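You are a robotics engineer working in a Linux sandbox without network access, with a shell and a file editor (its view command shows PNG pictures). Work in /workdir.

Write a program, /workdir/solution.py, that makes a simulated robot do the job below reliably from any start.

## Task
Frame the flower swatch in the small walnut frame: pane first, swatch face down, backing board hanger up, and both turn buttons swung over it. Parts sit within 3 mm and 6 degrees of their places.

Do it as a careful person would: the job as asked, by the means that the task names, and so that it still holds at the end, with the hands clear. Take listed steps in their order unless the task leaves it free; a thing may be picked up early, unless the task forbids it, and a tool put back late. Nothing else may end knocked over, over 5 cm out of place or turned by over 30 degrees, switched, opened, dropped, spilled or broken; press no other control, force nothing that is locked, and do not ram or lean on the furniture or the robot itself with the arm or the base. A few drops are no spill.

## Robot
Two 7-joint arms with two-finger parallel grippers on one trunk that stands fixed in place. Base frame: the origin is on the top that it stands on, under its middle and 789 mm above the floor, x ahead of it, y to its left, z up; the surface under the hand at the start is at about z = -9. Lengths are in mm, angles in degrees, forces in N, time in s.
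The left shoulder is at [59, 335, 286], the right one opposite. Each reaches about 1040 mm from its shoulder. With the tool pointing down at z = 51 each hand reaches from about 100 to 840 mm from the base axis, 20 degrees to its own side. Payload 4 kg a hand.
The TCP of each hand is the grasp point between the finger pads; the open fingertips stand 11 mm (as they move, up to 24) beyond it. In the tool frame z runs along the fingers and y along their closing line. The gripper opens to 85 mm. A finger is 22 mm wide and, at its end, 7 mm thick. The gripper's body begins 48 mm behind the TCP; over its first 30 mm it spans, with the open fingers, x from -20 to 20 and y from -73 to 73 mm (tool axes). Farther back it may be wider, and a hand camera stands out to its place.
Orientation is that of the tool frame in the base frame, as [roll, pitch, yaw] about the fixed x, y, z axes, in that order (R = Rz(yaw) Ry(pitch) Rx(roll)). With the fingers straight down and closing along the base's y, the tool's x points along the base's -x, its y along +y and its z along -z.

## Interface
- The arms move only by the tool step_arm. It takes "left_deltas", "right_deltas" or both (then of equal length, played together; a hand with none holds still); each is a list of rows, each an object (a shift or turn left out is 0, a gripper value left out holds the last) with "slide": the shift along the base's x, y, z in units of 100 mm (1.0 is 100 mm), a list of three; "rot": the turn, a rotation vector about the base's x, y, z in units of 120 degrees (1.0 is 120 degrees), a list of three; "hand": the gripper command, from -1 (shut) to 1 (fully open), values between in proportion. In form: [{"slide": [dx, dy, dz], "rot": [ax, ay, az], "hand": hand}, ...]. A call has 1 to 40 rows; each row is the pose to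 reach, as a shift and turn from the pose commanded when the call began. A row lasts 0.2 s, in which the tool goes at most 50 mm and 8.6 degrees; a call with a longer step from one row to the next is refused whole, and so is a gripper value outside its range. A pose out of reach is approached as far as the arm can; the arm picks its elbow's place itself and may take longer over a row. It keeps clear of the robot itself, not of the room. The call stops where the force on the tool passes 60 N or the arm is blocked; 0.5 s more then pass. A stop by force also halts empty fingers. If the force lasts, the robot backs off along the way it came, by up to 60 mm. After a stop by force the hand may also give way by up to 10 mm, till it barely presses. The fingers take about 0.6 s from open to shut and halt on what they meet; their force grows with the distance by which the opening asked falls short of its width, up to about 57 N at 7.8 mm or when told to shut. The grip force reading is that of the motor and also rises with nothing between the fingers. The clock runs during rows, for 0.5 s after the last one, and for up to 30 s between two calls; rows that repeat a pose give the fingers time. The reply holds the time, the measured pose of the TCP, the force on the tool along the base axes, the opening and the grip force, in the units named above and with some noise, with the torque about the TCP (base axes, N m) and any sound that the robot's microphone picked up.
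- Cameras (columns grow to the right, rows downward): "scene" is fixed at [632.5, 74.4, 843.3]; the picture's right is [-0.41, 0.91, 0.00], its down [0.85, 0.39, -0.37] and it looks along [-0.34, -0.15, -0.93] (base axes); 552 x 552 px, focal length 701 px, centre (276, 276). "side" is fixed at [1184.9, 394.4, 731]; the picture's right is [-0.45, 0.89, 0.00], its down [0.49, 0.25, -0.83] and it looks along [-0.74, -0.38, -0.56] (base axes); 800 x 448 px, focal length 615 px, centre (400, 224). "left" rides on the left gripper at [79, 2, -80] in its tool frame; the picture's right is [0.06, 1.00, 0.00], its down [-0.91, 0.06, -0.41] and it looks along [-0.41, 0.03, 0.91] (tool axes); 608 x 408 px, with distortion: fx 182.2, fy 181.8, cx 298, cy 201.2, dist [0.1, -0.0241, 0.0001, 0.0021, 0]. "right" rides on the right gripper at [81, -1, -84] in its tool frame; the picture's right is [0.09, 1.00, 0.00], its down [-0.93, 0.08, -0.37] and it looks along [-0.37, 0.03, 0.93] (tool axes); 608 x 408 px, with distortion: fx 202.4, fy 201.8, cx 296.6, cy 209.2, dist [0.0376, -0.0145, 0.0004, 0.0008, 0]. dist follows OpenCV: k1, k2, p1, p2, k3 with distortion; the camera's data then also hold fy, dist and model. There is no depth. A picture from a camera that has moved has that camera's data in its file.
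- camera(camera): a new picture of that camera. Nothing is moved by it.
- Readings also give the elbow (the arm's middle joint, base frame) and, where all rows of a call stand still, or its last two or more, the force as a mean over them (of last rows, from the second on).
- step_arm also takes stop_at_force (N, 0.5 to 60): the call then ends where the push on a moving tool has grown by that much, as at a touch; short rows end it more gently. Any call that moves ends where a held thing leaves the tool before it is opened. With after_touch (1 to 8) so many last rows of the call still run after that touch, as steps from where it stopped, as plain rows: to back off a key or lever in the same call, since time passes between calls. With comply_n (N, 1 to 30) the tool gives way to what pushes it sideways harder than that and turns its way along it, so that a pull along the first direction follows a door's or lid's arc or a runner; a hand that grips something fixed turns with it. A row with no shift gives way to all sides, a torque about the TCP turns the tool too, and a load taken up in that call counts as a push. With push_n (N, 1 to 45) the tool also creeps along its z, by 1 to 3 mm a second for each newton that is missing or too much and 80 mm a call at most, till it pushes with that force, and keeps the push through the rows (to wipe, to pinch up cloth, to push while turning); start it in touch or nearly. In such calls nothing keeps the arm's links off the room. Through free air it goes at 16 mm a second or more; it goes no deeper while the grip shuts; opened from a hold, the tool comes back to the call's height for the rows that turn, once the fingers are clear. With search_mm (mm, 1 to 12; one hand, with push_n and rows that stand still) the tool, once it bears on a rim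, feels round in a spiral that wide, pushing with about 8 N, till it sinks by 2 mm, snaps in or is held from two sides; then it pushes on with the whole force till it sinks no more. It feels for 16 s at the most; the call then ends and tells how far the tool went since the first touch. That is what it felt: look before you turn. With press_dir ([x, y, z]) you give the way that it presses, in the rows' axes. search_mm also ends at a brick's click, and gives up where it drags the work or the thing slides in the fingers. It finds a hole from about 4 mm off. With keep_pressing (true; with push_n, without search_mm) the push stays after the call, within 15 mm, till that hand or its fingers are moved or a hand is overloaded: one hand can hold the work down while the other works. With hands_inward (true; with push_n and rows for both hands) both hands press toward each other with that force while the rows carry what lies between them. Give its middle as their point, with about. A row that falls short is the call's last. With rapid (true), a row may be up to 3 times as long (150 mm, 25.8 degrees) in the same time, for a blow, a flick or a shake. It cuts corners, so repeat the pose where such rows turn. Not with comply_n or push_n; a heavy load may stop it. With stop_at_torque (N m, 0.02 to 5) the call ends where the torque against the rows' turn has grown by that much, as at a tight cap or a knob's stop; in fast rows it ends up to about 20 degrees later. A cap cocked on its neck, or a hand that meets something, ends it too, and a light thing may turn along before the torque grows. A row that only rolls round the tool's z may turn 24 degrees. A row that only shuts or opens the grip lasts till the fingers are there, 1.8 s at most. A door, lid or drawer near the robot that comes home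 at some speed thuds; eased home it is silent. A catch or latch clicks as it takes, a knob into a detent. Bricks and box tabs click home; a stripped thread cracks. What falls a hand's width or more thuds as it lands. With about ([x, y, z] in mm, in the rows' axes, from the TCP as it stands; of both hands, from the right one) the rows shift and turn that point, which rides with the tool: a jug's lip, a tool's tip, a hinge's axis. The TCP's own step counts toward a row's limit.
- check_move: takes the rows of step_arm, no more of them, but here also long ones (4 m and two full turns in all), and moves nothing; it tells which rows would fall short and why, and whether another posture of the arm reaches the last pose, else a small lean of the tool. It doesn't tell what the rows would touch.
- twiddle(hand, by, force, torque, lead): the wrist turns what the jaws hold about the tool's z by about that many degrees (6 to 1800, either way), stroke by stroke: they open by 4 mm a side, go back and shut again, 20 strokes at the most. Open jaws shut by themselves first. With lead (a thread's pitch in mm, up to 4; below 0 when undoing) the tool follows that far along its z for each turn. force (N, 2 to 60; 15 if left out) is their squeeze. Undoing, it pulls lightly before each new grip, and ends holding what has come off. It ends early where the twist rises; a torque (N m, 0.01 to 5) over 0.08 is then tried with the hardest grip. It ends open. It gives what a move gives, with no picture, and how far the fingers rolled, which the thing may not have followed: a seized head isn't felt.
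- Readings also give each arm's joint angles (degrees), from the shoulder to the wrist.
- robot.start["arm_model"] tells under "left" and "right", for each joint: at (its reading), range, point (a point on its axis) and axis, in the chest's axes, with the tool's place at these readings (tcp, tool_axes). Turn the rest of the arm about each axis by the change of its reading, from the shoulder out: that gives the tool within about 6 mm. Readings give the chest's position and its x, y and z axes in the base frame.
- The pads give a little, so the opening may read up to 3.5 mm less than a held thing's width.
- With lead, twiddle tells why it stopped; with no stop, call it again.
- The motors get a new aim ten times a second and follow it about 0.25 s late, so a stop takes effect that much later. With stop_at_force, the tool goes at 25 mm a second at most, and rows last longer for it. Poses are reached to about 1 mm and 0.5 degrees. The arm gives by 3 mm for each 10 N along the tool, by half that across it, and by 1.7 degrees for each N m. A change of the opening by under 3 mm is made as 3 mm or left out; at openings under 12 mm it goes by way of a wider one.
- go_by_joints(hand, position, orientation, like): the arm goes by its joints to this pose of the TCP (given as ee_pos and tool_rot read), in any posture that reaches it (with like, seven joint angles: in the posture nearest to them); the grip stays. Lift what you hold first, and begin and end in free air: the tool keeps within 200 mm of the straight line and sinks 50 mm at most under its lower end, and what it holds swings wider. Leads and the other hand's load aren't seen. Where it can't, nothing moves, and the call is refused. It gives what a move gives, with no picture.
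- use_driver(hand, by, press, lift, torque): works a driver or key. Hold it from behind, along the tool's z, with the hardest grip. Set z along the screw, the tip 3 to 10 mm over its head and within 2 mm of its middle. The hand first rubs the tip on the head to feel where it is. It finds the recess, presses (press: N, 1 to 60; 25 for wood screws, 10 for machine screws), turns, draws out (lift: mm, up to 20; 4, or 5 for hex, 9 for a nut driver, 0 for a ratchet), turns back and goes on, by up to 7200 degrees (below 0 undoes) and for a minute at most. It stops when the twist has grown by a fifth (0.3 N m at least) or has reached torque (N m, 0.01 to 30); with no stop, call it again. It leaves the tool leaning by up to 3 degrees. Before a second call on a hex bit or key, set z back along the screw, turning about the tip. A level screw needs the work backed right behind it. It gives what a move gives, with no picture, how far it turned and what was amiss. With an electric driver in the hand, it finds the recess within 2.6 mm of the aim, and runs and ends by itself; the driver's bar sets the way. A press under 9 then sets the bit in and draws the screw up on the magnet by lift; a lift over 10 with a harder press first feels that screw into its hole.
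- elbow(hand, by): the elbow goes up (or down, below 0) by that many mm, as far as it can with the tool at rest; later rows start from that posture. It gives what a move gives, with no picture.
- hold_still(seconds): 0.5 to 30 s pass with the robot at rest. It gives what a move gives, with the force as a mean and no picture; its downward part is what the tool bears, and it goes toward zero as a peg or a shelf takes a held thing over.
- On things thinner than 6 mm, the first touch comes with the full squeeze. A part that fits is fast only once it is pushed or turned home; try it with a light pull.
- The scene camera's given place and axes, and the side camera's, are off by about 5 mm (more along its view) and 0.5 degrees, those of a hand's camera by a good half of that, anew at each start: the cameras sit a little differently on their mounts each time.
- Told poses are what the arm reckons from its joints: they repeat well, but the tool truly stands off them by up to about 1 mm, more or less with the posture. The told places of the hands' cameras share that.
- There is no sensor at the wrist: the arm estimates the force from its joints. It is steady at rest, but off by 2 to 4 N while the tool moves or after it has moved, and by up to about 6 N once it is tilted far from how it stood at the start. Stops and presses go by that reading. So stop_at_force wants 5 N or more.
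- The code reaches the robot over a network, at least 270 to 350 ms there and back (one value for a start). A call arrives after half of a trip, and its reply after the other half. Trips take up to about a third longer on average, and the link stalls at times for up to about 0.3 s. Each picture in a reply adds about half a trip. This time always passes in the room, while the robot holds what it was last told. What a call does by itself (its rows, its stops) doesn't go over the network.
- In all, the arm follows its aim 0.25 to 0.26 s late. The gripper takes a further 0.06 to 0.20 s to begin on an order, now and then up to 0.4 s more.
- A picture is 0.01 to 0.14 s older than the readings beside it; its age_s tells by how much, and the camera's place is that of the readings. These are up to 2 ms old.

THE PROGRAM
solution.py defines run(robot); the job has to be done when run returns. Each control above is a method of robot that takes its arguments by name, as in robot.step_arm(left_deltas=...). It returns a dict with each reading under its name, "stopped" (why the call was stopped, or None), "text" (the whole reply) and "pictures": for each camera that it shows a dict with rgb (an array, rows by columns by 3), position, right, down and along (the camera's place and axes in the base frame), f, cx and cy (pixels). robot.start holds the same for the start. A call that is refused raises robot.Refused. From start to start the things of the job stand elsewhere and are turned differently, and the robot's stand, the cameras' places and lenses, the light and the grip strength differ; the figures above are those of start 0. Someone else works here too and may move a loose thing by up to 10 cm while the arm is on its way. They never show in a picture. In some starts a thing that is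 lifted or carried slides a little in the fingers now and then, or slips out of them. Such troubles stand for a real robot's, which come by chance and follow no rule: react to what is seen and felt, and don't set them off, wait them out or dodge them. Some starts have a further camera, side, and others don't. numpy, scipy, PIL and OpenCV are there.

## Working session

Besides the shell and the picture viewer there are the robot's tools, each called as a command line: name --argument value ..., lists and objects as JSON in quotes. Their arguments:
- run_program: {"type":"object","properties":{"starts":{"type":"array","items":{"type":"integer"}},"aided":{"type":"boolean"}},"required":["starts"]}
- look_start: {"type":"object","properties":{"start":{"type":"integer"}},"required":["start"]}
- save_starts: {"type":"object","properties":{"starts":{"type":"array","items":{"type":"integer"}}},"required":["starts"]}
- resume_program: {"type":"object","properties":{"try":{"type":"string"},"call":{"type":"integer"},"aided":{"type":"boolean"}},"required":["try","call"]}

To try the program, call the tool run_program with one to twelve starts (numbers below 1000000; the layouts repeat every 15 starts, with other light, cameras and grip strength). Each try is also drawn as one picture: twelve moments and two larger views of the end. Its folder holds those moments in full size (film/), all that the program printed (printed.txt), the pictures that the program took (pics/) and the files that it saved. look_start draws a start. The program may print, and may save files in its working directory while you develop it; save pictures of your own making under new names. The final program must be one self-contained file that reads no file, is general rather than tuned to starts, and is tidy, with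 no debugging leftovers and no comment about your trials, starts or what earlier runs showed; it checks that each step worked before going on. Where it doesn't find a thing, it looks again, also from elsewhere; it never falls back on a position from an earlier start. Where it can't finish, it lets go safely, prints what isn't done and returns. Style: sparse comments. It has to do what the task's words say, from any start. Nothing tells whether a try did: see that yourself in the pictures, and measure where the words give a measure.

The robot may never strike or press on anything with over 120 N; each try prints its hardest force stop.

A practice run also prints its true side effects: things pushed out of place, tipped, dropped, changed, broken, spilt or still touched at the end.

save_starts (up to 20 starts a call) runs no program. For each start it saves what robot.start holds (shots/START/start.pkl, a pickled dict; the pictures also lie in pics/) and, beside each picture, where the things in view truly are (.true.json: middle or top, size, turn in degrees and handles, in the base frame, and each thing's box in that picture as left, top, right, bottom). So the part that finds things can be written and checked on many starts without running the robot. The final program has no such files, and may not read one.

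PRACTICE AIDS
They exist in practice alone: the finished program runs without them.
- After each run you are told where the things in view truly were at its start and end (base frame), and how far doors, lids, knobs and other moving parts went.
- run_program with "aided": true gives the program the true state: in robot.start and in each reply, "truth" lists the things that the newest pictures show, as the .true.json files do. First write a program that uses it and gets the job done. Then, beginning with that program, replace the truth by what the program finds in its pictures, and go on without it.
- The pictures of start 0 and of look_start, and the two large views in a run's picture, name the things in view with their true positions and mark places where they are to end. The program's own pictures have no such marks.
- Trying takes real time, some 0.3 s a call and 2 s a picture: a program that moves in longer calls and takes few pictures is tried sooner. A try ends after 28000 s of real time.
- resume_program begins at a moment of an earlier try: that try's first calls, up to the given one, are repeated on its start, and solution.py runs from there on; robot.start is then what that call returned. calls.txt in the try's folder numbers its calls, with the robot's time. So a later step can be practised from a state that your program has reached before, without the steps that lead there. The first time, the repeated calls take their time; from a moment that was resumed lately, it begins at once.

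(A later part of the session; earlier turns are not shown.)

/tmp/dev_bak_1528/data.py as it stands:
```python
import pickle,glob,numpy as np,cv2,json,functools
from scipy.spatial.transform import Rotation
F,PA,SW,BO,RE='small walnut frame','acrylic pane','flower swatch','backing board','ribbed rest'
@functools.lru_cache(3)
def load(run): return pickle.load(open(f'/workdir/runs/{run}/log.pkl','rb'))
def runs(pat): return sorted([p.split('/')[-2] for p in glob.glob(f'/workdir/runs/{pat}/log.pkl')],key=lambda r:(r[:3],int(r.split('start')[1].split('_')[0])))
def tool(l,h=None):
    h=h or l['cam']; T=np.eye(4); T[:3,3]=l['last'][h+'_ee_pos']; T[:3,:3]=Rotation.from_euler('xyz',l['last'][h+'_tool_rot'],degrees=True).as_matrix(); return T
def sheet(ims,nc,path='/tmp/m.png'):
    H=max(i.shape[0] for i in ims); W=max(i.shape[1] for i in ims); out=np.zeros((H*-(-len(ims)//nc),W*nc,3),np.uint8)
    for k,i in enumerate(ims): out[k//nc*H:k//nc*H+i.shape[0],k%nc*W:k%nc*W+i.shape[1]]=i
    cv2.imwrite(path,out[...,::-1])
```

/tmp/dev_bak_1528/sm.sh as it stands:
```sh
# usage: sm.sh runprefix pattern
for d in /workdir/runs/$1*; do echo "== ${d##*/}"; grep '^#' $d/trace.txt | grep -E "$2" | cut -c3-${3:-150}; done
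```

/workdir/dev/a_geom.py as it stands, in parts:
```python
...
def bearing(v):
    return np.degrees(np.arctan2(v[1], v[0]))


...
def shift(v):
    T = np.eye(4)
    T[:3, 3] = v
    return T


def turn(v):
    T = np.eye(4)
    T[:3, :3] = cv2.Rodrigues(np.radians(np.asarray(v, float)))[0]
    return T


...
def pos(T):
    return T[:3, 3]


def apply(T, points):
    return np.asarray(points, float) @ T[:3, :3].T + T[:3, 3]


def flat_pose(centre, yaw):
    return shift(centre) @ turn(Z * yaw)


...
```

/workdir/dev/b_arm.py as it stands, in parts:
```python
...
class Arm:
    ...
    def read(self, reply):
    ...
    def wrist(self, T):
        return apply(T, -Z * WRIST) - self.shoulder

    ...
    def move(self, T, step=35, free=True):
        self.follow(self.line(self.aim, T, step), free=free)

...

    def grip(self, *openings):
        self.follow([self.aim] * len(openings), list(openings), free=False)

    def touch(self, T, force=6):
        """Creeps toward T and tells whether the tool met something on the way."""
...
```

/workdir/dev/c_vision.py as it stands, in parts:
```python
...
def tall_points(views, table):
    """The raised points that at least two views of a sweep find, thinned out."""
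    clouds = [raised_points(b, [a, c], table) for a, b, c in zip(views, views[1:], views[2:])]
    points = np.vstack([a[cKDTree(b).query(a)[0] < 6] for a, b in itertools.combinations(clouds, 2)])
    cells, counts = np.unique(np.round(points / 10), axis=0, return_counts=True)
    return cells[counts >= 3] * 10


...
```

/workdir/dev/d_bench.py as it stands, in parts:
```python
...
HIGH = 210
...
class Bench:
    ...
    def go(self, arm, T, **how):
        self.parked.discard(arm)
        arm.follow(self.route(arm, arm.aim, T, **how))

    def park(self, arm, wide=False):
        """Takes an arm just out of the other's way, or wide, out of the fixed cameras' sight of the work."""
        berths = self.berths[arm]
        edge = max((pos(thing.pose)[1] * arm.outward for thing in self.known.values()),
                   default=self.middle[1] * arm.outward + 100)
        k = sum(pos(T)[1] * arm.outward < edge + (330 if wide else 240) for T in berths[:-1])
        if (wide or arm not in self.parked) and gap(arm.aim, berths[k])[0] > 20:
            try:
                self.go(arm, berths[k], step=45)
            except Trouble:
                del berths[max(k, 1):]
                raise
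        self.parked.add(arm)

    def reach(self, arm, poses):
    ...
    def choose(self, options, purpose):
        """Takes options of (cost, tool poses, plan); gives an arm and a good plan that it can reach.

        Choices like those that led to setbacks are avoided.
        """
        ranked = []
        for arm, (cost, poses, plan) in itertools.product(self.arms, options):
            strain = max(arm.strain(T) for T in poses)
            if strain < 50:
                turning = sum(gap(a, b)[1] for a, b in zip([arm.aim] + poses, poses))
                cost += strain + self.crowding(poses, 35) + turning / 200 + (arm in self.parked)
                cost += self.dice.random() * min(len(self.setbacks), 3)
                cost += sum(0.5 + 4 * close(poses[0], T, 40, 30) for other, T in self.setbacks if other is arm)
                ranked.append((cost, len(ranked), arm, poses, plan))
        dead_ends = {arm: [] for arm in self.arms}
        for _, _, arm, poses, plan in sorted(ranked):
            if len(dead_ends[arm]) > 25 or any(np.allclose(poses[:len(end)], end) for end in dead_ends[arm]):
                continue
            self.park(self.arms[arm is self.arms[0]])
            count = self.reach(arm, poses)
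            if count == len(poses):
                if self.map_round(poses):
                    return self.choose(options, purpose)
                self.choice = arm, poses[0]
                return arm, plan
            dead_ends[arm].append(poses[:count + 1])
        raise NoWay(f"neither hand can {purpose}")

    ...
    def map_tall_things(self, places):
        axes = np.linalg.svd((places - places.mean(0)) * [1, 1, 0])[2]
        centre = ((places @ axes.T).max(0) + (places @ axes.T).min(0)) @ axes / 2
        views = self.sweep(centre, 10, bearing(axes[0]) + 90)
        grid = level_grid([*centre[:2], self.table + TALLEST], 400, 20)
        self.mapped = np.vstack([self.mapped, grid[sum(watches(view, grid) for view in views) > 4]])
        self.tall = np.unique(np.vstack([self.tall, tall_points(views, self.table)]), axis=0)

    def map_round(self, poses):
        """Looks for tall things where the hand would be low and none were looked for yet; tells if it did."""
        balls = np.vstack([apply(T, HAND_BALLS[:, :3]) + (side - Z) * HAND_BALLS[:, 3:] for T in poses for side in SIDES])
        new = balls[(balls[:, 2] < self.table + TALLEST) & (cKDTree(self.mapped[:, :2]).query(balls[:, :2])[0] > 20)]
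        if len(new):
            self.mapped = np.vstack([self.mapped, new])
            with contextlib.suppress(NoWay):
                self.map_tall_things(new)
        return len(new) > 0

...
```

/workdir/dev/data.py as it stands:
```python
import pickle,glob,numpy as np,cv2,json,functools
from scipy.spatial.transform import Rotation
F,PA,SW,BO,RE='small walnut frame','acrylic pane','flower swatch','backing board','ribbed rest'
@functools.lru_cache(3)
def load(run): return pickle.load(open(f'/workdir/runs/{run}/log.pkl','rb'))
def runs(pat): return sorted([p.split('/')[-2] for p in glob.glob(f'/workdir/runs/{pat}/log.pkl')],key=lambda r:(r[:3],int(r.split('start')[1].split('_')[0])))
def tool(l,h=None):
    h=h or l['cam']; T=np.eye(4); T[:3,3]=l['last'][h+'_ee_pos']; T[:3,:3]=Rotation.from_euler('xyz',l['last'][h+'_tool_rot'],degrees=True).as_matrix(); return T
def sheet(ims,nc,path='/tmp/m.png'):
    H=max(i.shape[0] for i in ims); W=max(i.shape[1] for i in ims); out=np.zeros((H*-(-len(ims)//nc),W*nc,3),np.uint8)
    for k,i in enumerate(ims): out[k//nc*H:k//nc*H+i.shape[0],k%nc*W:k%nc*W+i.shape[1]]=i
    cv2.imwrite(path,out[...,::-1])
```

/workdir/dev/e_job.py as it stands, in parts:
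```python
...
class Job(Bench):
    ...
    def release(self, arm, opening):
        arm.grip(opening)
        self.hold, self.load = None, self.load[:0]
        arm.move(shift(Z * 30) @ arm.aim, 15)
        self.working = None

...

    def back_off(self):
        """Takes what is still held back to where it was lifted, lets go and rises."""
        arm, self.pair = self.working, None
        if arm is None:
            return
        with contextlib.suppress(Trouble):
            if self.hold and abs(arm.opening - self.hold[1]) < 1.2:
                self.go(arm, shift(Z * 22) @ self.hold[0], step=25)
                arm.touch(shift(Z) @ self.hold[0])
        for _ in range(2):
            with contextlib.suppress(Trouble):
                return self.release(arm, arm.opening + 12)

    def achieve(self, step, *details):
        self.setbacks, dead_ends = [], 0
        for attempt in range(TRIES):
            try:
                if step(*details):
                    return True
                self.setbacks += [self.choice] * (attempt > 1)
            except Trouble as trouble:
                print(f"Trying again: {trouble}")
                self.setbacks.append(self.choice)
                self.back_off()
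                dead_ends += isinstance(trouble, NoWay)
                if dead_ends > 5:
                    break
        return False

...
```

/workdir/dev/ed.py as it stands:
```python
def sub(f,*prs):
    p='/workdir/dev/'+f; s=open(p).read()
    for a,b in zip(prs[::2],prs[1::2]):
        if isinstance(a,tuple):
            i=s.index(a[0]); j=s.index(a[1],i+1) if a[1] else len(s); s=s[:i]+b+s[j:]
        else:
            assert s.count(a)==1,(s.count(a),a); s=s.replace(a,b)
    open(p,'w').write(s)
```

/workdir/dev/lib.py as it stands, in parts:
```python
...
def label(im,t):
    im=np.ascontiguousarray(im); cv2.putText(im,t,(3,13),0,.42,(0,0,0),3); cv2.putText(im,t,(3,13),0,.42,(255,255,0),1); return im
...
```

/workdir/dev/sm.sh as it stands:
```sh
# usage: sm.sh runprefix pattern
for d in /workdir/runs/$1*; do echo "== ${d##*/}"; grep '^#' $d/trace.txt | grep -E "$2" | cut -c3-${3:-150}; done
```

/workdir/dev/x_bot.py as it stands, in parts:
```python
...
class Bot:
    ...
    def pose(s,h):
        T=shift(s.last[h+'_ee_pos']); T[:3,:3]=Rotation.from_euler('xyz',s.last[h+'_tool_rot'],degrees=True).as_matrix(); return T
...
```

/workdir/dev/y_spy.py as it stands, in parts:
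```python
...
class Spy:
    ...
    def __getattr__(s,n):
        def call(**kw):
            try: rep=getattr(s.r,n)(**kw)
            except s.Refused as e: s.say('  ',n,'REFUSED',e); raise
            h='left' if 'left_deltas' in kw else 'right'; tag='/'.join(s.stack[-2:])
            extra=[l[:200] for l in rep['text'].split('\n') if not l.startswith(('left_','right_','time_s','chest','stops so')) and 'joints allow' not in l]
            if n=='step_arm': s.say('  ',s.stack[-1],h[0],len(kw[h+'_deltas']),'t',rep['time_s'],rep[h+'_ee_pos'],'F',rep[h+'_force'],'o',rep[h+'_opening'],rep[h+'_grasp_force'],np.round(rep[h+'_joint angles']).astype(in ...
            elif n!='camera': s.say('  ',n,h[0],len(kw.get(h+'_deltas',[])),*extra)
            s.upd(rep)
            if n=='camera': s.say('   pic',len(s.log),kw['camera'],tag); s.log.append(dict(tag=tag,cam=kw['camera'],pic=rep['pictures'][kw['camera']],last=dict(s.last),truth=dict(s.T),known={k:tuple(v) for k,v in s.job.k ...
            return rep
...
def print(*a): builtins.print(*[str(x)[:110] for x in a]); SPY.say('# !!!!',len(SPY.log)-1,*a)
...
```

```bash
cd /workdir/dev && sh sm.sh 029_start149 'map_|take|scoop_up|!!!|set_down|drag|swing|drop_in' 150 | head -40; sh sm.sh 029_start164 'map_|take|scoop_up|!!!|set_down|drag|swing|drop_in' 150 | head -50; grep -B3 -h 'Trying again' ../runs/029_start164/trace.txt ../runs/029_start149/trace.txt | cut -c1-330 | head -40;  sh sm.sh 029 'map_' | awk '{printf "%s ", $0} /==/{print ""}' | cut -c1-400
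```

```text
== 029_start149
10 map_tall_things 128 5 [ 251.7 -365.7   12. ]
20 map_tall_things 304 13 [ 251.5 -228.2  137.5]
30 map_tall_things 723 4 [ 239.  -122.1  129.6]
44 map_tall_things 1260 3 [ -32.5 -209.3  103.2]
!!!! 44 Trying again: a pose was out of reach
47 take:board cost0.0 lean0 floorFalse w11.1 o11.3 sq8.0 [0.  0.  5.5]
48 set_down:board
59 take:pane cost2.5 lean25 floorFalse w50.3 o50.3 sq6.0 [ 0.   0.  -1.8]
62 drop_in:pane
74 map_tall_things 1262 7 [ 188.3 -610.7   94.2]
77 take:swatch cost2.5 lean25 floorFalse w50.4 o50.3 sq0.5 [ 0.   0.  -1.9]
78 set_down:swatch
83 take:swatch cost1.2 lean12 floorFalse w50.3 o49.5 sq0.8 [ 0.   0.  -4.2]
84 set_down:swatch
89 take:swatch cost1.2 lean12 floorFalse w50.3 o49.5 sq1.1 [ 0.   0.  -4.2]
90 set_down:swatch
95 take:swatch cost0.0 lean0 floorFalse w50.3 o49.5 sq1.2 [ 0.   0.  -6.5]
96 set_down:swatch
101 take:swatch cost2.5 lean25 floorFalse w50.3 o49.5 sq1.2 [ 0.   0.  -1.9]
102 set_down:swatch
107 take:swatch cost2.5 lean25 floorFalse w50.3 o49.5 sq1.2 [ 0.   0.  -1.9]
108 set_down:swatch
113 take:swatch cost1.2 lean12 floorFalse w50.3 o49.5 sq1.2 [ 0.   0.  -4.2]
114 set_down:swatch
119 take:swatch cost2.5 lean25 floorFalse w50.3 o49.5 sq1.2 [ 0.   0.  -1.9]
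120 set_down:swatch
125 take:swatch cost1.2 lean12 floorFalse w50.3 o49.5 sq1.2 [ 0.   0.  -4.2]
126 set_down:swatch
131 take:swatch cost2.5 lean25 floorFalse w50.3 o49.5 sq1.2 [ 0.   0.  -1.9]
132 set_down:swatch
137 take:swatch cost2.5 lean25 floorFalse w50.3 o49.5 sq1.2 [ 0.   0.  -1.9]
138 set_down:swatch
143 take:swatch cost2.5 lean25 floorFalse w50.3 o49.5 sq1.2 [ 0.   0.  -1.9]
144 set_down:swatch
149 take:swatch cost1.2 lean12 floorFalse w50.3 o49.5 sq1.2 [ 0.   0.  -4.2]
150 set_down:swatch
155 take:swatch cost2.5 lean25 floorFalse w50.3 o49.5 sq1.2 [ 0.   0.  -1.9]
156 set_down:swatch
161 take:swatch cost1.2 lean12 floorFalse w50.3 o49.5 sq1.2 [ 0.   0.  -4.2]
== 029_start164
10 map_tall_things 462 5 [ 254.2 -371.9   12. ]
20 map_tall_things 1140 6 [ 226.3 -187.1  127. ]
34 map_tall_things 1804 3 [ -24.7 -183.7  102.8]
35 take:board cost3.5 lean28 floorFalse w11.1 o11.2 sq8.0 [ 0.   0.  10.7]
36 set_down:board
47 take:pane cost2.2 lean12 floorFalse w50.4 o50.4 sq6.0 [ 6.   0.  -4.2]
49 drop_in:pane
61 map_tall_things 1810 6 [ 196.8 -620.4   96.4]
73 map_tall_things 1914 1 [ 512.7 -443.9  148.2]
74 scoop_up:swatch 35 -1 6.1 -0.0 -15 right
80 take:board cost0.0 lean0 floorFalse w11.2 o11.2 sq8.0 [0.  0.  5.5]
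83 drop_in:board
86 swing_button (0, 90) [2. 4.] [0.0, 89.2]
!!!! 89 Trying again: a pose was out of reach
!!!! 89 Trying again: a pose was out of reach
!!!! 89 Trying again: a pose was out of reach
!!!! 89 Trying again: a pose was out of reach
!!!! 89 Trying again: a pose was out of reach
!!!! 89 Trying again: a pose was out of reach
92 swing_button (1, 90) [90. 61.] [89.3, 89.2]
!!!! 94 The swatch is framed.
      ~ pane [235.0, -279.0, -2.0] -13.0 0 [-3.0, -1.0]
      ~ swatch [235.0, -279.0, 0.0] -14.0 180 [-1.0, 2.0]
      ~ board [235.0, -279.0, 8.0] -14.0 0 [1.0, 15.0]
# !!!! 89 Trying again: a pose was out of reach
--
# 89 back_off
   check_move l 15 every row is in reach
   find:frame l 40 t 720.0 [270.2, -282.0, 91.3] F [-1.9, 2.5, 1.0] o 26.8 0.1 [  96   80   96   56  -85  100 -175] left hand out of reach, approached as far as the arm can: row 2 (row 2: joint 7 at its end (1 is at the shoulder); short by 19.0 mm and 0.0 degrees)
# !!!! 89 Trying again: a pose was out of reach
--
   check_move l 8 left hand would fall short: row 3 (row 3: the arm would meet the robot's body; short by 21.0 mm and 21.0 degrees; another posture of the arm reaches the last pose)
   check_move l 14 left hand would fall short: row 1 (row 1: joint 7 at its end (1 is at the shoulder); short by 15.0 mm and 0.0 degrees; another posture of the arm reaches the last pose)
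   find:frame l 36 t 728.9 [264.7, -281.9, 129.1] F [-0.6, 1.3, -0.3] o 50.8 0.0 [  96   78   98   53  -84  104 -176] left hand out of reach, approached as far as the arm can: row 2 (row 2: joint 7 at its end (1 is at the shoulder); short by 24.0 mm and 0.0 degrees)
# !!!! 89 Trying again: a pose was out of reach
--
   back_off l 5 t 734.8 [262.5, -281.4, 147.9] F [-1.1, 0.4, 1.0] o 74.8 0.0 [  95   79  106   52  -90  109 -175] left hand out of reach, approached as far as the arm can: row 2 (row 2: joint 7 at its end (1 is at the shoulder); short by 7.0 mm and 0.0 degrees)
# 89 back_off
   find:frame l 34 t 736.1 [262.3, -281.0, 155.3] F [-1.6, -0.3, 1.1] o 74.8 0.1 [  95   78  106   52  -90  109 -176] left hand out of reach, approached as far as the arm can: row 1 (row 1: joint 7 at its end (1 is at the shoulder); short by 5.0 mm and 0.0 degrees)
# !!!! 89 Trying again: a pose was out of reach
--
# 89 back_off
   check_move l 8 left hand would fall short: row 3 (row 3: the arm would meet the robot's body; short by 20.0 mm and 16.0 degrees; another posture of the arm reaches the last pose)
   find:frame l 34 t 743.2 [258.5, -280.0, 178.1] F [-0.4, 0.8, 0.0] o 84.7 0.2 [  95   74  101   50  -84  108 -175] left hand out of reach, approached as far as the arm can: row 2 (row 2: joint 7 at its end (1 is at the shoulder); short by 18.0 mm and 1.0 degrees)
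# !!!! 89 Trying again: a pose was out of reach
--
   check_move l 8 left hand would fall short: row 3 (row 3: the arm would meet the robot's body; short by 18.0 mm and 13.0 degrees; another posture of the arm reaches the last pose)
   check_move l 11 left hand would fall short: row 6, 7, 8, 9, 10, 11 (row 6: the arm would meet the robot's body; short by 20.0 mm and 26.0 degrees; another posture of the arm reaches the last pose)
   find:frame l 33 t 750.5 [254.5, -279.1, 199.8] F [-1.0, 1.5, -0.9] o 84.7 0.0 [  95   72  102   48  -84  110 -175] left hand out of reach, approached as far as the arm can: row 2 (row 2: joint 7 at its end (1 is at the shoulder); short by 16.0 mm and 0.0 degrees)
# !!!! 89 Trying again: a pose was out of reach
--
   pic 44 right take:board/map_tall_things
# 44 map_tall_things 1260 3 [ -32.5 -209.3  103.2]
   take:board r 39 t 243.4 [-110.2, -535.1, 285.0] F [-0.4, 1.5, -2.7] o 85.0 0.1 [  51    7 -175  117    1   66 -176] right hand out of reach, approached as far as the arm can: row 26 (row 26: joint 3, 7 at its end (1 is at the shoulder); short by 19.0 mm and 6.0 degrees)
# !!!! 44 Trying again: a pose was out of reach
== 029_start138 
10 map_tall_things 250 5 [441.4 -46.9  12. ] 26 map_tall_things 572 10 [ 397.6 -185.3  106.9] 38 map_tall_things 1077 15 [ 133.7 -121.8   67.9] == 029_start144 
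10 map_tall_things 271 5 [ 317.2 -299.3   12. ] 20 map_tall_things 750 35 [ 243.7 -152.7  106.7] 34 map_tall_things 803 1 [ 507.4 -452.4  114.8] 55 map_tall_things 955 4 [ 121.  -481.   147.5] == 029_start149 
10 map_tall_things 128 5 [ 251.7 -365.7   12. ] 20 map_tall_things 304 13 [ 251.5 -228.2  137.5] 30 map_tall_things 723 4 [ 239.  -122.1  129.6] 44 map_tall_things 1260 3 [ -32.5 -209.3  103.2] 74 map_tall_things 1262 7 [ 188.3 -610.7   94.2] == 029_start150 
10 map_tall_things 22 4 [477.5 -62.8  12.5] 22 map_tall_things 30 5 [630.4 -15.3 156. ] 47 map_tall_things 672 2 [ 361.6 -229.9   93.7] 71 map_tall_things 1113 1 [336.9 210.1 116.9] == 029_start157 
10 map_tall_things 64 5 [528.5  45.   12. ] 53 map_tall_things 479 1 [337.6  82.6 122.8] == 029_start159 
10 map_tall_things 444 5 [ 311.2 -300.7   12. ] 20 map_tall_things 1098 19 [ 219.6 -137.5  109.1] 41 map_tall_things 1132 1 [ 621.6 -276.3  149.3] == 029_start161 
10 map_tall_things 141 5 [423.2 -44.5  12. ] 32 map_tall_things 250 1 [ 621.4 -107.7  122.6] 60 map_tall_things 573 1 [ 206.9 -136.8  173.2] == 029_start164 
10 map_tall_things 462 5 [ 254.2 -371.9   12. ] 20 map_tall_things 1140 6 [ 226.3 -187.1  127. ] 34 map_tall_things 1804 3 [ -24.7 -183.7  102.8] 61 map_tall_things 1810 6 [ 196.8 -620.4   96.4] 73 map_tall_things 1914 1 [ 512.7 -443.9  148.2] 
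```

```bash
cd /workdir/dev && cat > t50.py <<'E'
exec(open('lib.py').read())
import sys
ims=[]
for r in runs(sys.argv[1]):
    L=load(r); l=L[-1]; P=l['tall']; im=np.full((400,480,3),255,np.uint8)
    px=lambda p:(int(200-p[1]/3),int(320-p[0]/3))
    for p in P[np.argsort(P[:,2])]:
        c=cv2.applyColorMap(np.uint8([[np.clip(p[2],0,255)]]),cv2.COLORMAP_JET)[0,0][::-1].tolist(); cv2.circle(im,px(p),2,c,-1)
    for n,t in L[12]['truth'].items():
        if 'size' in t and 'button' not in n and 'yaw' in t:
            T=flat_pose(t['centre'],t['yaw']); q=apply(T,np.array([[-1,-1,0],[1,-1,0],[1,1,0],[-1,1,0]])*np.array(t['size'])/2); cv2.polylines(im,[np.array([px(p) for p in q])],True,(0,0,0),1)
    for f in([59,335],[59,-335],[0,0]): cv2.circle(im,px(f),18,(255,0,255),1)
    ims.append(label(im,r))
sheet(ims,4)
E
python t50.py '029_*'; awk '/^# 74 map/{f=1} f' ../runs/029_start149/trace.txt | head -62 | cut -c1-260 | sed -E 's/row [0-9, ]+\(/(/; s/\(1 is at the shoulder\)//' | cut -c1-200
```

```text
# 74 map_tall_things 1262 7 [ 188.3 -610.7   94.2]
   check_move r 11 every row is in reach
   find:swatch r 35 t 530.4 [111.5, -482.3, 86.3] F [-0.4, -0.2, -1.2] o 85.0 0.1 [ 130  -28 -136  137  -25   46  163]
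   pic 75 right /find:swatch
   find:swatch r 9 t 533.8 [178.5, -539.2, 65.3] F [-2.1, 0.8, 0.1] o 85.0 0.1 [ 135  -36 -141  126  -32   51  156]
   pic 76 right /find:swatch
# 76 find:swatch sup0.98 s0.929 err[-0.  -0.2  0.2] yaw0.5 tilt0.7/0
# 76 refresh_rest sup0.85 err[13.3 -0.1  0.5] yaw0.4 tilt0.0/0
   check_move r 34 right hand would fall short: (row 21: joint 1, 3 at its end ; short by 10.0 mm and 10.0 degrees; another posture of the
   check_move r 33 right hand would fall short: (row 20: joint 1, 3 at its end ; short by 27.0 mm and 28.0 degrees; another posture of the
   check_move r 33 right hand would fall short: (row 20: joint 1, 3 at its end ; short by 10.0 mm and 10.0 degrees; another posture of the
   check_move r 32 right hand would fall short: (row 19: joint 1, 3 at its end ; short by 27.0 mm and 28.0 degrees; another posture of the
   check_move r 32 right hand would fall short: (row 19: joint 1, 3 at its end ; short by 10.0 mm and 10.0 degrees; another posture of the
   check_move r 31 right hand would fall short: (row 18: joint 1, 3 at its end ; short by 27.0 mm and 28.0 degrees; another posture of the
   check_move r 19 right hand would fall short: (row 17: joint 1, 3, 7 at its end ; short by 18.0 mm and 8.0 degrees; another posture of the arm reaches the last pose)
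   check_move r 22 right hand would fall short: (row 15: joint 1, 3 at its end ; short by 9.0 mm and 4.0 degrees; another posture of the arm reaches the last pose
   check_move r 19 right hand would fall short: (row 17: joint 1, 3, 7 at its end ; short by 17.0 mm and 8.0 degrees; another posture of the arm reaches the last pose)
   check_move r 22 right hand would fall short: (row 15: joint 1, 3 at its end ; short by 26.0 mm and 12.0 degrees; another posture of the arm reaches the last po
   check_move r 20 right hand would fall short: (row 17: joint 1, 3, 7 at its end ; short by 16.0 mm and 6.0 degrees; another posture of the arm reaches the last pose)
   check_move r 18 right hand would fall short: (row 16: joint 1, 3, 7 at its end ; short by 18.0 mm and 8.0 degrees; another posture of the arm reaches the last pose)
   check_move r 21 right hand would fall short: (row 14: joint 1, 3 at its end ; short by 9.0 mm and 4.0 degrees; another posture of the arm reaches the last pose
   check_move r 18 right hand would fall short: (row 16: joint 1, 3, 7 at its end ; short by 17.0 mm and 8.0 degrees; another posture of the arm reaches the last pose)
   check_move r 21 right hand would fall short: (row 14: joint 1, 3 at its end ; short by 26.0 mm and 12.0 degrees; another posture of the arm reaches the last po
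   check_move r 19 right hand would fall short: (row 16: joint 1, 3, 7 at its end ; short by 16.0 mm and 6.0 degrees; another posture of the arm reaches the last pose)
   check_move r 17 right hand would fall short: (row 15: joint 1, 3, 7 at its end ; short by 18.0 mm and 8.0 degrees; another posture of the arm reaches the last pose)
   check_move r 20 right hand would fall short: (row 13: joint 1, 3 at its end ; short by 9.0 mm and 4.0 degrees; another posture of the arm reaches the last pose
   check_move r 17 right hand would fall short: (row 15: joint 1, 3, 7 at its end ; short by 17.0 mm and 8.0 degrees; another posture of the arm reaches the last pose)
   check_move r 20 right hand would fall short: (row 13: joint 1, 3 at its end ; short by 26.0 mm and 12.0 degrees; another posture of the arm reaches the last po
   check_move r 18 right hand would fall short: (row 15: joint 1, 3, 7 at its end ; short by 16.0 mm and 6.0 degrees; another posture of the arm reaches the last pose)
   check_move r 22 right hand would fall short: (row 20: joint 1, 3 at its end ; short by 15.0 mm and 6.0 degrees; another posture of the arm reaches the last pose)
   check_move r 22 right hand would fall short: (row 20: joint 1, 3 at its end ; short by 14.0 mm and 5.0 degrees; another posture of the arm reaches the last pose)
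   check_move r 22 right hand would fall short: (row 20: joint 1, 3 at its end ; short by 18.0 mm and 7.0 degrees; another posture of the arm reaches the last pose)
   check_move r 21 right hand would fall short: (row 19: joint 1, 3 at its end ; short by 15.0 mm and 6.0 degrees; another posture of the arm reaches the last pose)
   check_move r 32 right hand would fall short: (row 15: joint 1, 3 at its end ; short by 5.0 mm and 7.0 degrees; another 
   check_move r 10 every row is in reach
   approach:swatch r 2 t 552.6 [178.4, -539.2, 65.3] F [-2.2, 0.9, 0.1] o 59.3 0.0 [ 135  -36 -141  126  -32   51  156]
   approach:swatch r 24 t 558.4 [172.7, -465.7, 50.1] F [0.1, -0.6, 1.3] o 59.3 0.1 [ 158  -55 -109  134  -51   69   47]
   pic 77 right take:swatch/approach:swatch
# 77 approach:swatch right
   take:swatch r 5 t 561.0 [172.5, -465.1, 37.1] F [-0.4, 1.1, 0.6] o 59.3 0.1 [ 156  -57 -111  135  -54   68   49]
   take:swatch r 7 t 563.3 [172.8, -465.6, 24.8] F [1.6, 0.4, 0.4] o 59.3 0.1 [ 155  -59 -113  135  -56   67   50]
   take:swatch r 2 t 564.8 [172.8, -465.7, 24.9] F [1.6, 0.4, 0.4] o 53.0 0.1 [ 155  -59 -113  135  -56   67   50]
   take:swatch r 3 t 566.4 [172.8, -465.7, 24.8] F [1.6, 0.4, 0.5] o 50.3 1.2 [ 155  -59 -113  135  -56   67   50]
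   take:swatch r 5 t 568.2 [172.7, -465.3, 37.0] F [-0.6, -1.1, 0.4] o 50.3 0.8 [ 156  -57 -111  135  -54   67   49]
      ~ swatch [172.0, -457.0, 22.0] 92.0 0 [20.0, 24.0]
# 77 take:swatch cost2.5 lean25 floorFalse w50.4 o50.3 sq0.5 [ 0.   0.  -1.9]
   set_down:swatch r 10 t 571.1 [244.7, -462.9, 47.1] F [0.1, 0.0, 0.2] o 50.3 1.0 [ 167  -56 -111  128  -55   74   34]
      ~ swatch [244.0, -455.0, 32.0] 92.0 1 [30.0, 34.0]
   pic 78 right /set_down:swatch
# 78 in_hand:swatch err[-2.4  0.4 -0.4] yaw0.5 tilt0.4/1
   set_down:swatch r 13 t 575.2 [244.7, -463.9, 27.0] F [-0.3, 0.9, 0.8] o 50.3 1.4 [ 166  -59 -114  128  -58   73   36]
      ~ swatch [244.0, -456.0, 12.0] 92.0 1 [10.0, 14.0]
   set_down:swatch r 2 t 576.8 [244.5, -464.6, 26.6] F [-0.2, 1.8, 0.0] o 59.3 0.1 [ 165  -59 -114  128  -58   73   36]
      ~ swatch [245.0, -456.0, 10.0] 92.0 0 [8.0, 11.0]
   set_down:swatch r 6 t 578.9 [244.7, -464.2, 56.5] F [-0.1, -0.4, -2.3] o 59.3 0.0 [ 168  -54 -111  128  -53   75   32]
# 78 set_down:swatch
   find:frame r 25 t 585.1 [242.6, -655.8, 285.8] F [0.1, 2.1, 0.3] o 59.3 0.1 [ 146  -13 -142   98   -8   72   74]
   check_move l 12 every row is in reach
   find:frame l 38 t 594.1 [285.6, -303.1, 93.3] F [1.5, -0.2, 0.5] o 85.0 0.1 [ 62  64 -27  43  25  77  72]
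   pic 79 left /find:frame
   find:frame l 8 t 597.2 [244.9, -222.9, 94.1] F [1.9, 0.8, -0.7] o 85.0 0.0 [ 58  52 -28  72  25  62  65]
   pic 80 left /find:frame
```

View /tmp/m.png

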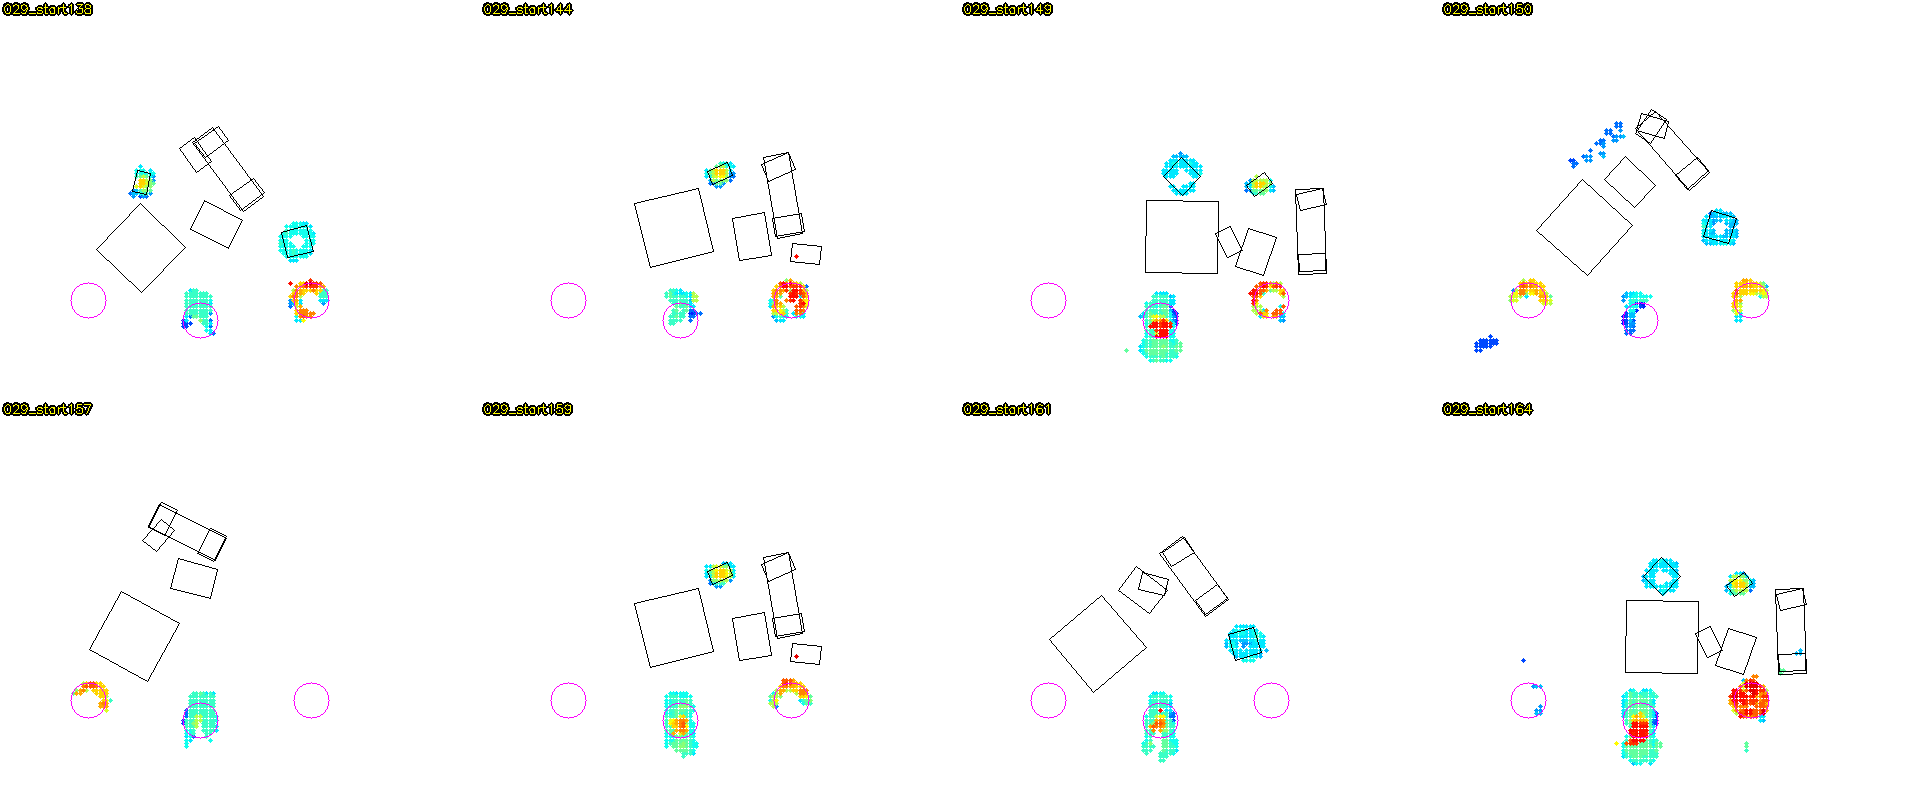

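```bash
cd /workdir/dev && python - <<'E'
from ed import sub
sub('b_arm.py',
'''    def grip(self, *openings):''','''    def wound_up(self):
        return abs(self.joints[2]) > 100

    def unwind(self):
        """Keeps a high pose, but takes the plain elbow-up posture."""
        like = [float(-self.outward * bearing(self.wrist(self.pose))), 12, 0, 98, 0, 70, 60]
        angles = Rotation.from_matrix(self.pose[:3, :3]).as_euler("xyz", degrees=True)
        with contextlib.suppress(self.robot.Refused):
            self.read(self.robot.go_by_joints(
                hand=self.name, position=pos(self.pose).tolist(), orientation=angles.tolist(), like=like))
            self.aim = self.pose

    def ease_wrist(self):
        if abs(self.joints[6]) > 170:
            self.move(self.aim @ turn(-Z * 25 * self.outward * np.sign(self.joints[6])))

    def grip(self, *openings):''')
sub('d_bench.py',
'''                del berths[max(k, 1):]
                raise
        self.parked.add(arm)
''','''                if not arm.wound_up():
                    del berths[max(k, 1):]
                raise
            finally:
                if arm.wound_up() and pos(arm.pose)[2] > self.table + HIGH:
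                    arm.unwind()
        self.parked.add(arm)
''',
'''            self.park(self.arms[arm is self.arms[0]])
''','''            self.park(self.arms[arm is self.arms[0]])
            if arm.wound_up():
                self.park(arm)
''',
'''        self.tall = np.unique(np.vstack([self.tall, tall_points(views, self.table)]), axis=0)
''','''        points = np.unique(np.vstack([self.tall, tall_points(views, self.table)]), axis=0)
        self.tall = points[cKDTree(self.feet).query(points[:, :2])[0] > 105]
''',
'query(balls[:, :2])[0] > 20)]','query(balls[:, :2])[0] > 35)]')
sub('c_vision.py',
'''    return cells[counts >= 3] * 10
''','''    points = cells[counts >= 3] * 10
    return points[cKDTree(points).query(points, [4])[0][:, 0] < 25]
''')
sub('e_job.py',
('    def back_off','    def achieve'),
'''    def back_off(self):
        """Takes what is still held back to where it was lifted, lets go and rises."""
        arm, self.pair = self.working, None
        with contextlib.suppress(Trouble):
            if self.hold and abs(arm.opening - self.hold[1]) < 1.2:
                self.go(arm, shift(Z * 22) @ self.hold[0], step=25)
                arm.touch(shift(Z) @ self.hold[0])
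        for _ in range(2):
            with contextlib.suppress(Trouble):
                if self.working:
                    self.release(arm, arm.opening + 12)
        for arm in self.arms:
            with contextlib.suppress(Trouble):
                arm.ease_wrist()

''')
E
python - <<'E'
import numpy as np
from scipy.spatial import cKDTree
p=np.zeros((0,3)); print(p[cKDTree(p).query(p,[4])[0][:,0]<25].shape, np.unique(p,axis=0).shape, cKDTree([[0,0]]).query(p[:,:2])[0], np.unique(np.round(p/10),axis=0,return_counts=True))
E
sed -i "s/elif n!='camera': s.say('  ',n,h\[0\]/elif n=='go_by_joints': s.say('# unwind',kw['hand'],s.last[kw['hand']+'_joint angles'],rep[kw['hand']+'_joint angles'],*extra)\n            elif n!='camera': s.say('  ',n,h[0]/" y_spy.py; sh mk.sh y_spy.py
```

```text
(0, 3) (0, 3) [] (array([], shape=(0, 3), dtype=float64), array([], dtype=int64))
1670 ../solution.py
```

run_program --starts '[149,164,179,194,162,163]' --aided true

```text
start 149: the program ran to its end; ended at 2065 s after 1306 calls; force stops 0; side effects: none; picture: runs/030_start149/film.png
truly, at the start (base frame, mm): small walnut frame middle [204.0, -288.0, 0.0], turned -18.0 degrees; acrylic pane middle [362.0, -455.0, 9.0], turned 104.0 degrees; flower swatch middle [172.0, -457.0, 10.0], turned 92.0 degrees; backing board middle [234.0, -207.0, 14.0], turned 27.0 degrees; pen pot middle [431.0, -66.0, 42.0], turned 136.0 degrees; sponge middle [404.0, 142.0, 9.0]; small canvas middle [250.0, -67.0, 1.0], turned -1.0 degrees; teal dotted cotton middle [294.0, -104.0, -7.0], its own corners [[155.0, -241.0, -7.0], [426.0, -242.0, -7.0], [429.0, 29.0, -7.0], [159.0, 31.0, -7.0]], 100% lying open; ribbed rest middle [266.0, -453.0, 1.0], turned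 2.0 degrees; glue bottle middle [406.0, -299.0, 80.0], turned 126.0 degrees; right turn button middle [255.0, -294.0, 10.0], turned to 0.0 degrees (shut 90.0, open 0.0); left turn button middle [154.0, -282.0, 10.0], turned to 0.0 degrees (shut 90.0, open 0.0)
truly, at the end (base frame, mm): small walnut frame middle [231.0, -282.0, 0.0], turned -14.0 degrees; acrylic pane middle [231.0, -282.0, -2.0], turned -14.0 degrees; flower swatch middle [314.0, -451.0, 10.0], turned 92.0 degrees; backing board middle [63.0, -189.0, -1.0], turned 27.0 degrees; left turn button middle [180.0, -279.0, 10.0], turned to 0.0 degrees (shut 90.0, open 0.0); right turn button middle [282.0, -285.0, 10.0], turned to 0.0 degrees (shut 90.0, open 0.0); glue bottle middle [406.0, -299.0, 80.0], turned 126.0 degrees; small canvas middle [250.0, -67.0, 1.0], turned -1.0 degrees; teal dotted cotton middle [294.0, -104.0, -7.0], its own corners [[156.0, -241.0, -7.0], [426.0, -242.0, -7.0], [429.0, 29.0, -7.0], [159.0, 31.0, -7.0]], 100% lying open; ribbed rest middle [266.0, -453.0, 1.0], turned 2.0 degrees; pen pot middle [431.0, -66.0, 42.0], turned 136.0 degrees
truly, parts that move: right turn button turns from 90 (shut) to 0 (open) degrees: 0 at the start, 0 to 2.7 on the way, 0 at the end; left turn button turns from 90 (shut) to 0 (open) degrees: 0 at the start, 0 to 0 on the way, 0 at the end
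Trying again: a pose was out of reach
Trying again: a pose was out of reach
Not done: seating the swatch, seating the board, swinging both buttons over the board

start 164: the program ran to its end; ended at 626 s after 290 calls; force stops 0; side effects: none; picture: runs/030_start164/film.png
truly, at the start (base frame, mm): small walnut frame middle [205.0, -288.0, 0.0], turned -18.0 degrees; acrylic pane middle [362.0, -455.0, 9.0], turned 104.0 degrees; flower swatch middle [172.0, -457.0, 10.0], turned 92.0 degrees; backing board middle [234.0, -207.0, 14.0], turned 27.0 degrees; pen pot middle [431.0, -66.0, 42.0], turned 136.0 degrees; teal dotted cotton middle [294.0, -104.0, -7.0], its own corners [[155.0, -241.0, -7.0], [426.0, -242.0, -7.0], [429.0, 29.0, -7.0], [159.0, 31.0, -7.0]], 100% lying open; glue bottle middle [406.0, -299.0, 80.0], turned 126.0 degrees; small canvas middle [250.0, -67.0, 1.0], turned -1.0 degrees; sponge middle [404.0, 142.0, 9.0]; ribbed rest middle [266.0, -453.0, 1.0], turned 2.0 degrees; right turn button middle [255.0, -294.0, 10.0], turned to 0.0 degrees (shut 90.0, open 0.0); left turn button middle [154.0, -282.0, 10.0], turned to 0.0 degrees (shut 90.0, open 0.0)
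truly, at the end (base frame, mm): small walnut frame middle [235.0, -279.0, 0.0], turned -14.0 degrees; acrylic pane middle [237.0, -279.0, -2.0], turned -14.0 degrees; flower swatch middle [236.0, -279.0, 0.0], turned 166.0 degrees; backing board middle [236.0, -279.0, 8.0], turned -13.0 degrees; left turn button middle [196.0, -270.0, 10.0], turned to 89.7 degrees (shut 90.0, open 0.0); right turn button middle [275.0, -289.0, 10.0], turned to 89.2 degrees (shut 90.0, open 0.0); glue bottle middle [406.0, -299.0, 80.0], turned 126.0 degrees; ribbed rest middle [264.0, -454.0, 1.0], turned 2.0 degrees; teal dotted cotton middle [294.0, -104.0, -7.0], its own corners [[156.0, -240.0, -7.0], [426.0, -242.0, -7.0], [429.0, 29.0, -7.0], [159.0, 31.0, -7.0]], 100% lying open; small canvas middle [250.0, -67.0, 1.0], turned -1.0 degrees; pen pot middle [431.0, -66.0, 42.0], turned 136.0 degrees
truly, parts that move: right turn button turns from 90 (shut) to 0 (open) degrees: 0 at the start, 0 to 89.2 on the way, 89.2 at the end; left turn button turns from 90 (shut) to 0 (open) degrees: 0 at the start, 0 to 89.7 on the way, 89.7 at the end
Trying again: a pose was out of reach
The swatch is framed.

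start 179: the program ran to its end; ended at 828 s after 381 calls; force stops 0; side effects: none; picture: runs/030_start179/film.png
truly, at the start (base frame, mm): small walnut frame middle [204.0, -288.0, 0.0], turned -18.0 degrees; acrylic pane middle [362.0, -455.0, 9.0], turned 104.0 degrees; flower swatch middle [172.0, -457.0, 10.0], turned 92.0 degrees; backing board middle [234.0, -207.0, 14.0], turned 27.0 degrees; pen pot middle [431.0, -66.0, 42.0], turned 136.0 degrees; teal dotted cotton middle [294.0, -104.0, -7.0], its own corners [[155.0, -241.0, -7.0], [426.0, -242.0, -7.0], [429.0, 29.0, -7.0], [159.0, 31.0, -7.0]], 100% lying open; small canvas middle [250.0, -67.0, 1.0], turned -1.0 degrees; sponge middle [404.0, 142.0, 9.0]; glue bottle middle [406.0, -299.0, 80.0], turned 126.0 degrees; right turn button middle [255.0, -294.0, 10.0], turned to 0.0 degrees (shut 90.0, open 0.0); ribbed rest middle [266.0, -453.0, 1.0], turned 2.0 degrees; left turn button middle [154.0, -282.0, 10.0], turned to 0.0 degrees (shut 90.0, open 0.0)
truly, at the end (base frame, mm): small walnut frame middle [238.0, -282.0, 0.0], turned -9.0 degrees; acrylic pane middle [239.0, -282.0, -2.0], turned -9.0 degrees; flower swatch middle [238.0, -282.0, 0.0], turned 171.0 degrees; backing board middle [238.0, -283.0, 8.0], turned -9.0 degrees; sponge middle [404.0, 142.0, 9.0]; ribbed rest middle [262.0, -454.0, 1.0], turned 2.0 degrees
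truly, parts that move: right turn button turns from 90 (shut) to 0 (open) degrees: 0 at the start, 0 to 88.6 on the way, 84.8 at the end; left turn button turns from 90 (shut) to 0 (open) degrees: 0 at the start, 0 to 89.5 on the way, 89.5 at the end; staple gun lever turns from 0 (shut) to 27 (open) degrees: -0 at the start, -0 to -0 on the way, -0 at the end
Trying again: a pose was out of reach
Trying again: a pose was out of reach
The swatch is framed.

start 194: the program ran to its end; ended at 765 s after 356 calls; force stops 0; side effects: none; picture: runs/030_start194/film.png
truly, at the start (base frame, mm): small walnut frame middle [205.0, -288.0, 0.0], turned -18.0 degrees; acrylic pane middle [362.0, -455.0, 9.0], turned 104.0 degrees; flower swatch middle [172.0, -457.0, 10.0], turned 92.0 degrees; backing board middle [234.0, -207.0, 14.0], turned 27.0 degrees; glue bottle middle [406.0, -299.0, 80.0], turned 126.0 degrees; pen pot middle [431.0, -66.0, 42.0], turned 136.0 degrees; ribbed rest middle [266.0, -453.0, 1.0], turned 2.0 degrees; sponge middle [404.0, 142.0, 9.0]; right turn button middle [255.0, -294.0, 10.0], turned to 0.0 degrees (shut 90.0, open 0.0); teal dotted cotton middle [294.0, -104.0, -7.0], its own corners [[156.0, -241.0, -7.0], [426.0, -242.0, -7.0], [429.0, 29.0, -7.0], [159.0, 31.0, -7.0]], 100% lying open; small canvas middle [250.0, -67.0, 1.0], turned -1.0 degrees; left turn button middle [154.0, -282.0, 10.0], turned to 0.0 degrees (shut 90.0, open 0.0)
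truly, at the end (base frame, mm): small walnut frame middle [234.0, -279.0, 0.0], turned -14.0 degrees; acrylic pane middle [235.0, -279.0, -2.0], turned -15.0 degrees; flower swatch middle [234.0, -280.0, 0.0], turned 166.0 degrees; backing board middle [234.0, -279.0, 8.0], turned -14.0 degrees; sponge middle [404.0, 142.0, 9.0]; ribbed rest middle [263.0, -453.0, 1.0], turned 2.0 degrees
truly, parts that move: right turn button turns from 90 (shut) to 0 (open) degrees: 0 at the start, 0 to 89.6 on the way, 89.6 at the end; left turn button turns from 90 (shut) to 0 (open) degrees: 0 at the start, 0 to 90.3 on the way, 90.3 at the end
Trying again: a pose was out of reach
Trying again: a pose was out of reach
The swatch is framed.

start 162: the program ran to its end; ended at 542 s after 285 calls; force stops 0; side effects: none; picture: runs/030_start162/film.png
truly, at the start (base frame, mm): small walnut frame middle [357.0, -200.0, -3.0], turned 12.0 degrees; acrylic pane middle [420.0, -307.0, 8.0], turned -88.0 degrees; flower swatch middle [231.0, -334.0, 9.0], turned 98.0 degrees; backing board middle [294.0, -170.0, 11.0], turned 93.0 degrees; small canvas middle [260.0, 18.0, -1.0], turned 14.0 degrees; right turn button middle [407.0, -179.0, 8.0], turned to 0.0 degrees (shut 90.0, open 0.0); teal dotted cotton middle [260.0, 19.0, -10.0], its own corners [[158.0, -146.0, -10.0], [421.0, -84.0, -10.0], [360.0, 180.0, -10.0], [97.0, 118.0, -9.0]], 100% lying open; left turn button middle [307.0, -221.0, 8.0], turned to -0.0 degrees (shut 90.0, open 0.0); ribbed rest middle [325.0, -322.0, -1.0], turned 8.0 degrees; sponge middle [298.0, 302.0, 6.0]
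truly, at the end (base frame, mm): small walnut frame middle [359.0, -202.0, -3.0], turned 14.0 degrees; acrylic pane middle [358.0, -202.0, -5.0], turned -166.0 degrees; flower swatch middle [358.0, -203.0, -2.0], turned 15.0 degrees; backing board middle [358.0, -202.0, 6.0], turned 14.0 degrees; sponge middle [298.0, 302.0, 6.0]; ribbed rest middle [323.0, -322.0, -1.0], turned 8.0 degrees
truly, parts that move: right turn button turns from 90 (shut) to 0 (open) degrees: 0 at the start, 0 to 89.1 on the way, 89.1 at the end; left turn button turns from 90 (shut) to 0 (open) degrees: -0 at the start, -0 to 89.2 on the way, 89.2 at the end
Trying again: a pose was out of reach
The swatch is framed.

start 163: the program ran to its end; ended at 661 s after 302 calls; force stops 0; side effects: none; picture: runs/030_start163/film.png
truly, at the start (base frame, mm): small walnut frame middle [308.0, -204.0, 5.0], turned -22.0 degrees; acrylic pane middle [362.0, -340.0, 15.0], turned -111.0 degrees; flower swatch middle [189.0, -321.0, 15.0], turned 84.0 degrees; backing board middle [312.0, -285.0, 20.0], turned -38.0 degrees; small canvas middle [283.0, 20.0, 6.0], turned 6.0 degrees; teal dotted cotton middle [284.0, 20.0, -1.0], its own corners [[161.0, -130.0, -1.0], [430.0, -103.0, -1.0], [405.0, 167.0, -1.0], [136.0, 140.0, -1.0]], 100% lying open; right turn button middle [357.0, -213.0, 15.0], turned to 0.0 degrees (shut 90.0, open 0.0); left turn button middle [258.0, -194.0, 15.0], turned to 0.0 degrees (shut 90.0, open 0.0); sponge middle [392.0, 222.0, 15.0]; ribbed rest middle [276.0, -331.0, 6.0], turned -6.0 degrees
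truly, at the end (base frame, mm): small walnut frame middle [308.0, -207.0, 5.0], turned -20.0 degrees; flower swatch middle [307.0, -207.0, 5.0], turned -19.0 degrees; backing board middle [307.0, -207.0, 13.0], turned -19.0 degrees; sponge middle [392.0, 222.0, 15.0]; small canvas middle [283.0, 20.0, 6.0], turned 6.0 degrees
truly, parts that move: right turn button turns from 90 (shut) to 0 (open) degrees: 0 at the start, 0 to 89.1 on the way, 89.1 at the end; left turn button turns from 90 (shut) to 0 (open) degrees: 0 at the start, 0 to 89.3 on the way, 89.3 at the end
Trying again: the swatch was not found
The swatch is framed.
```

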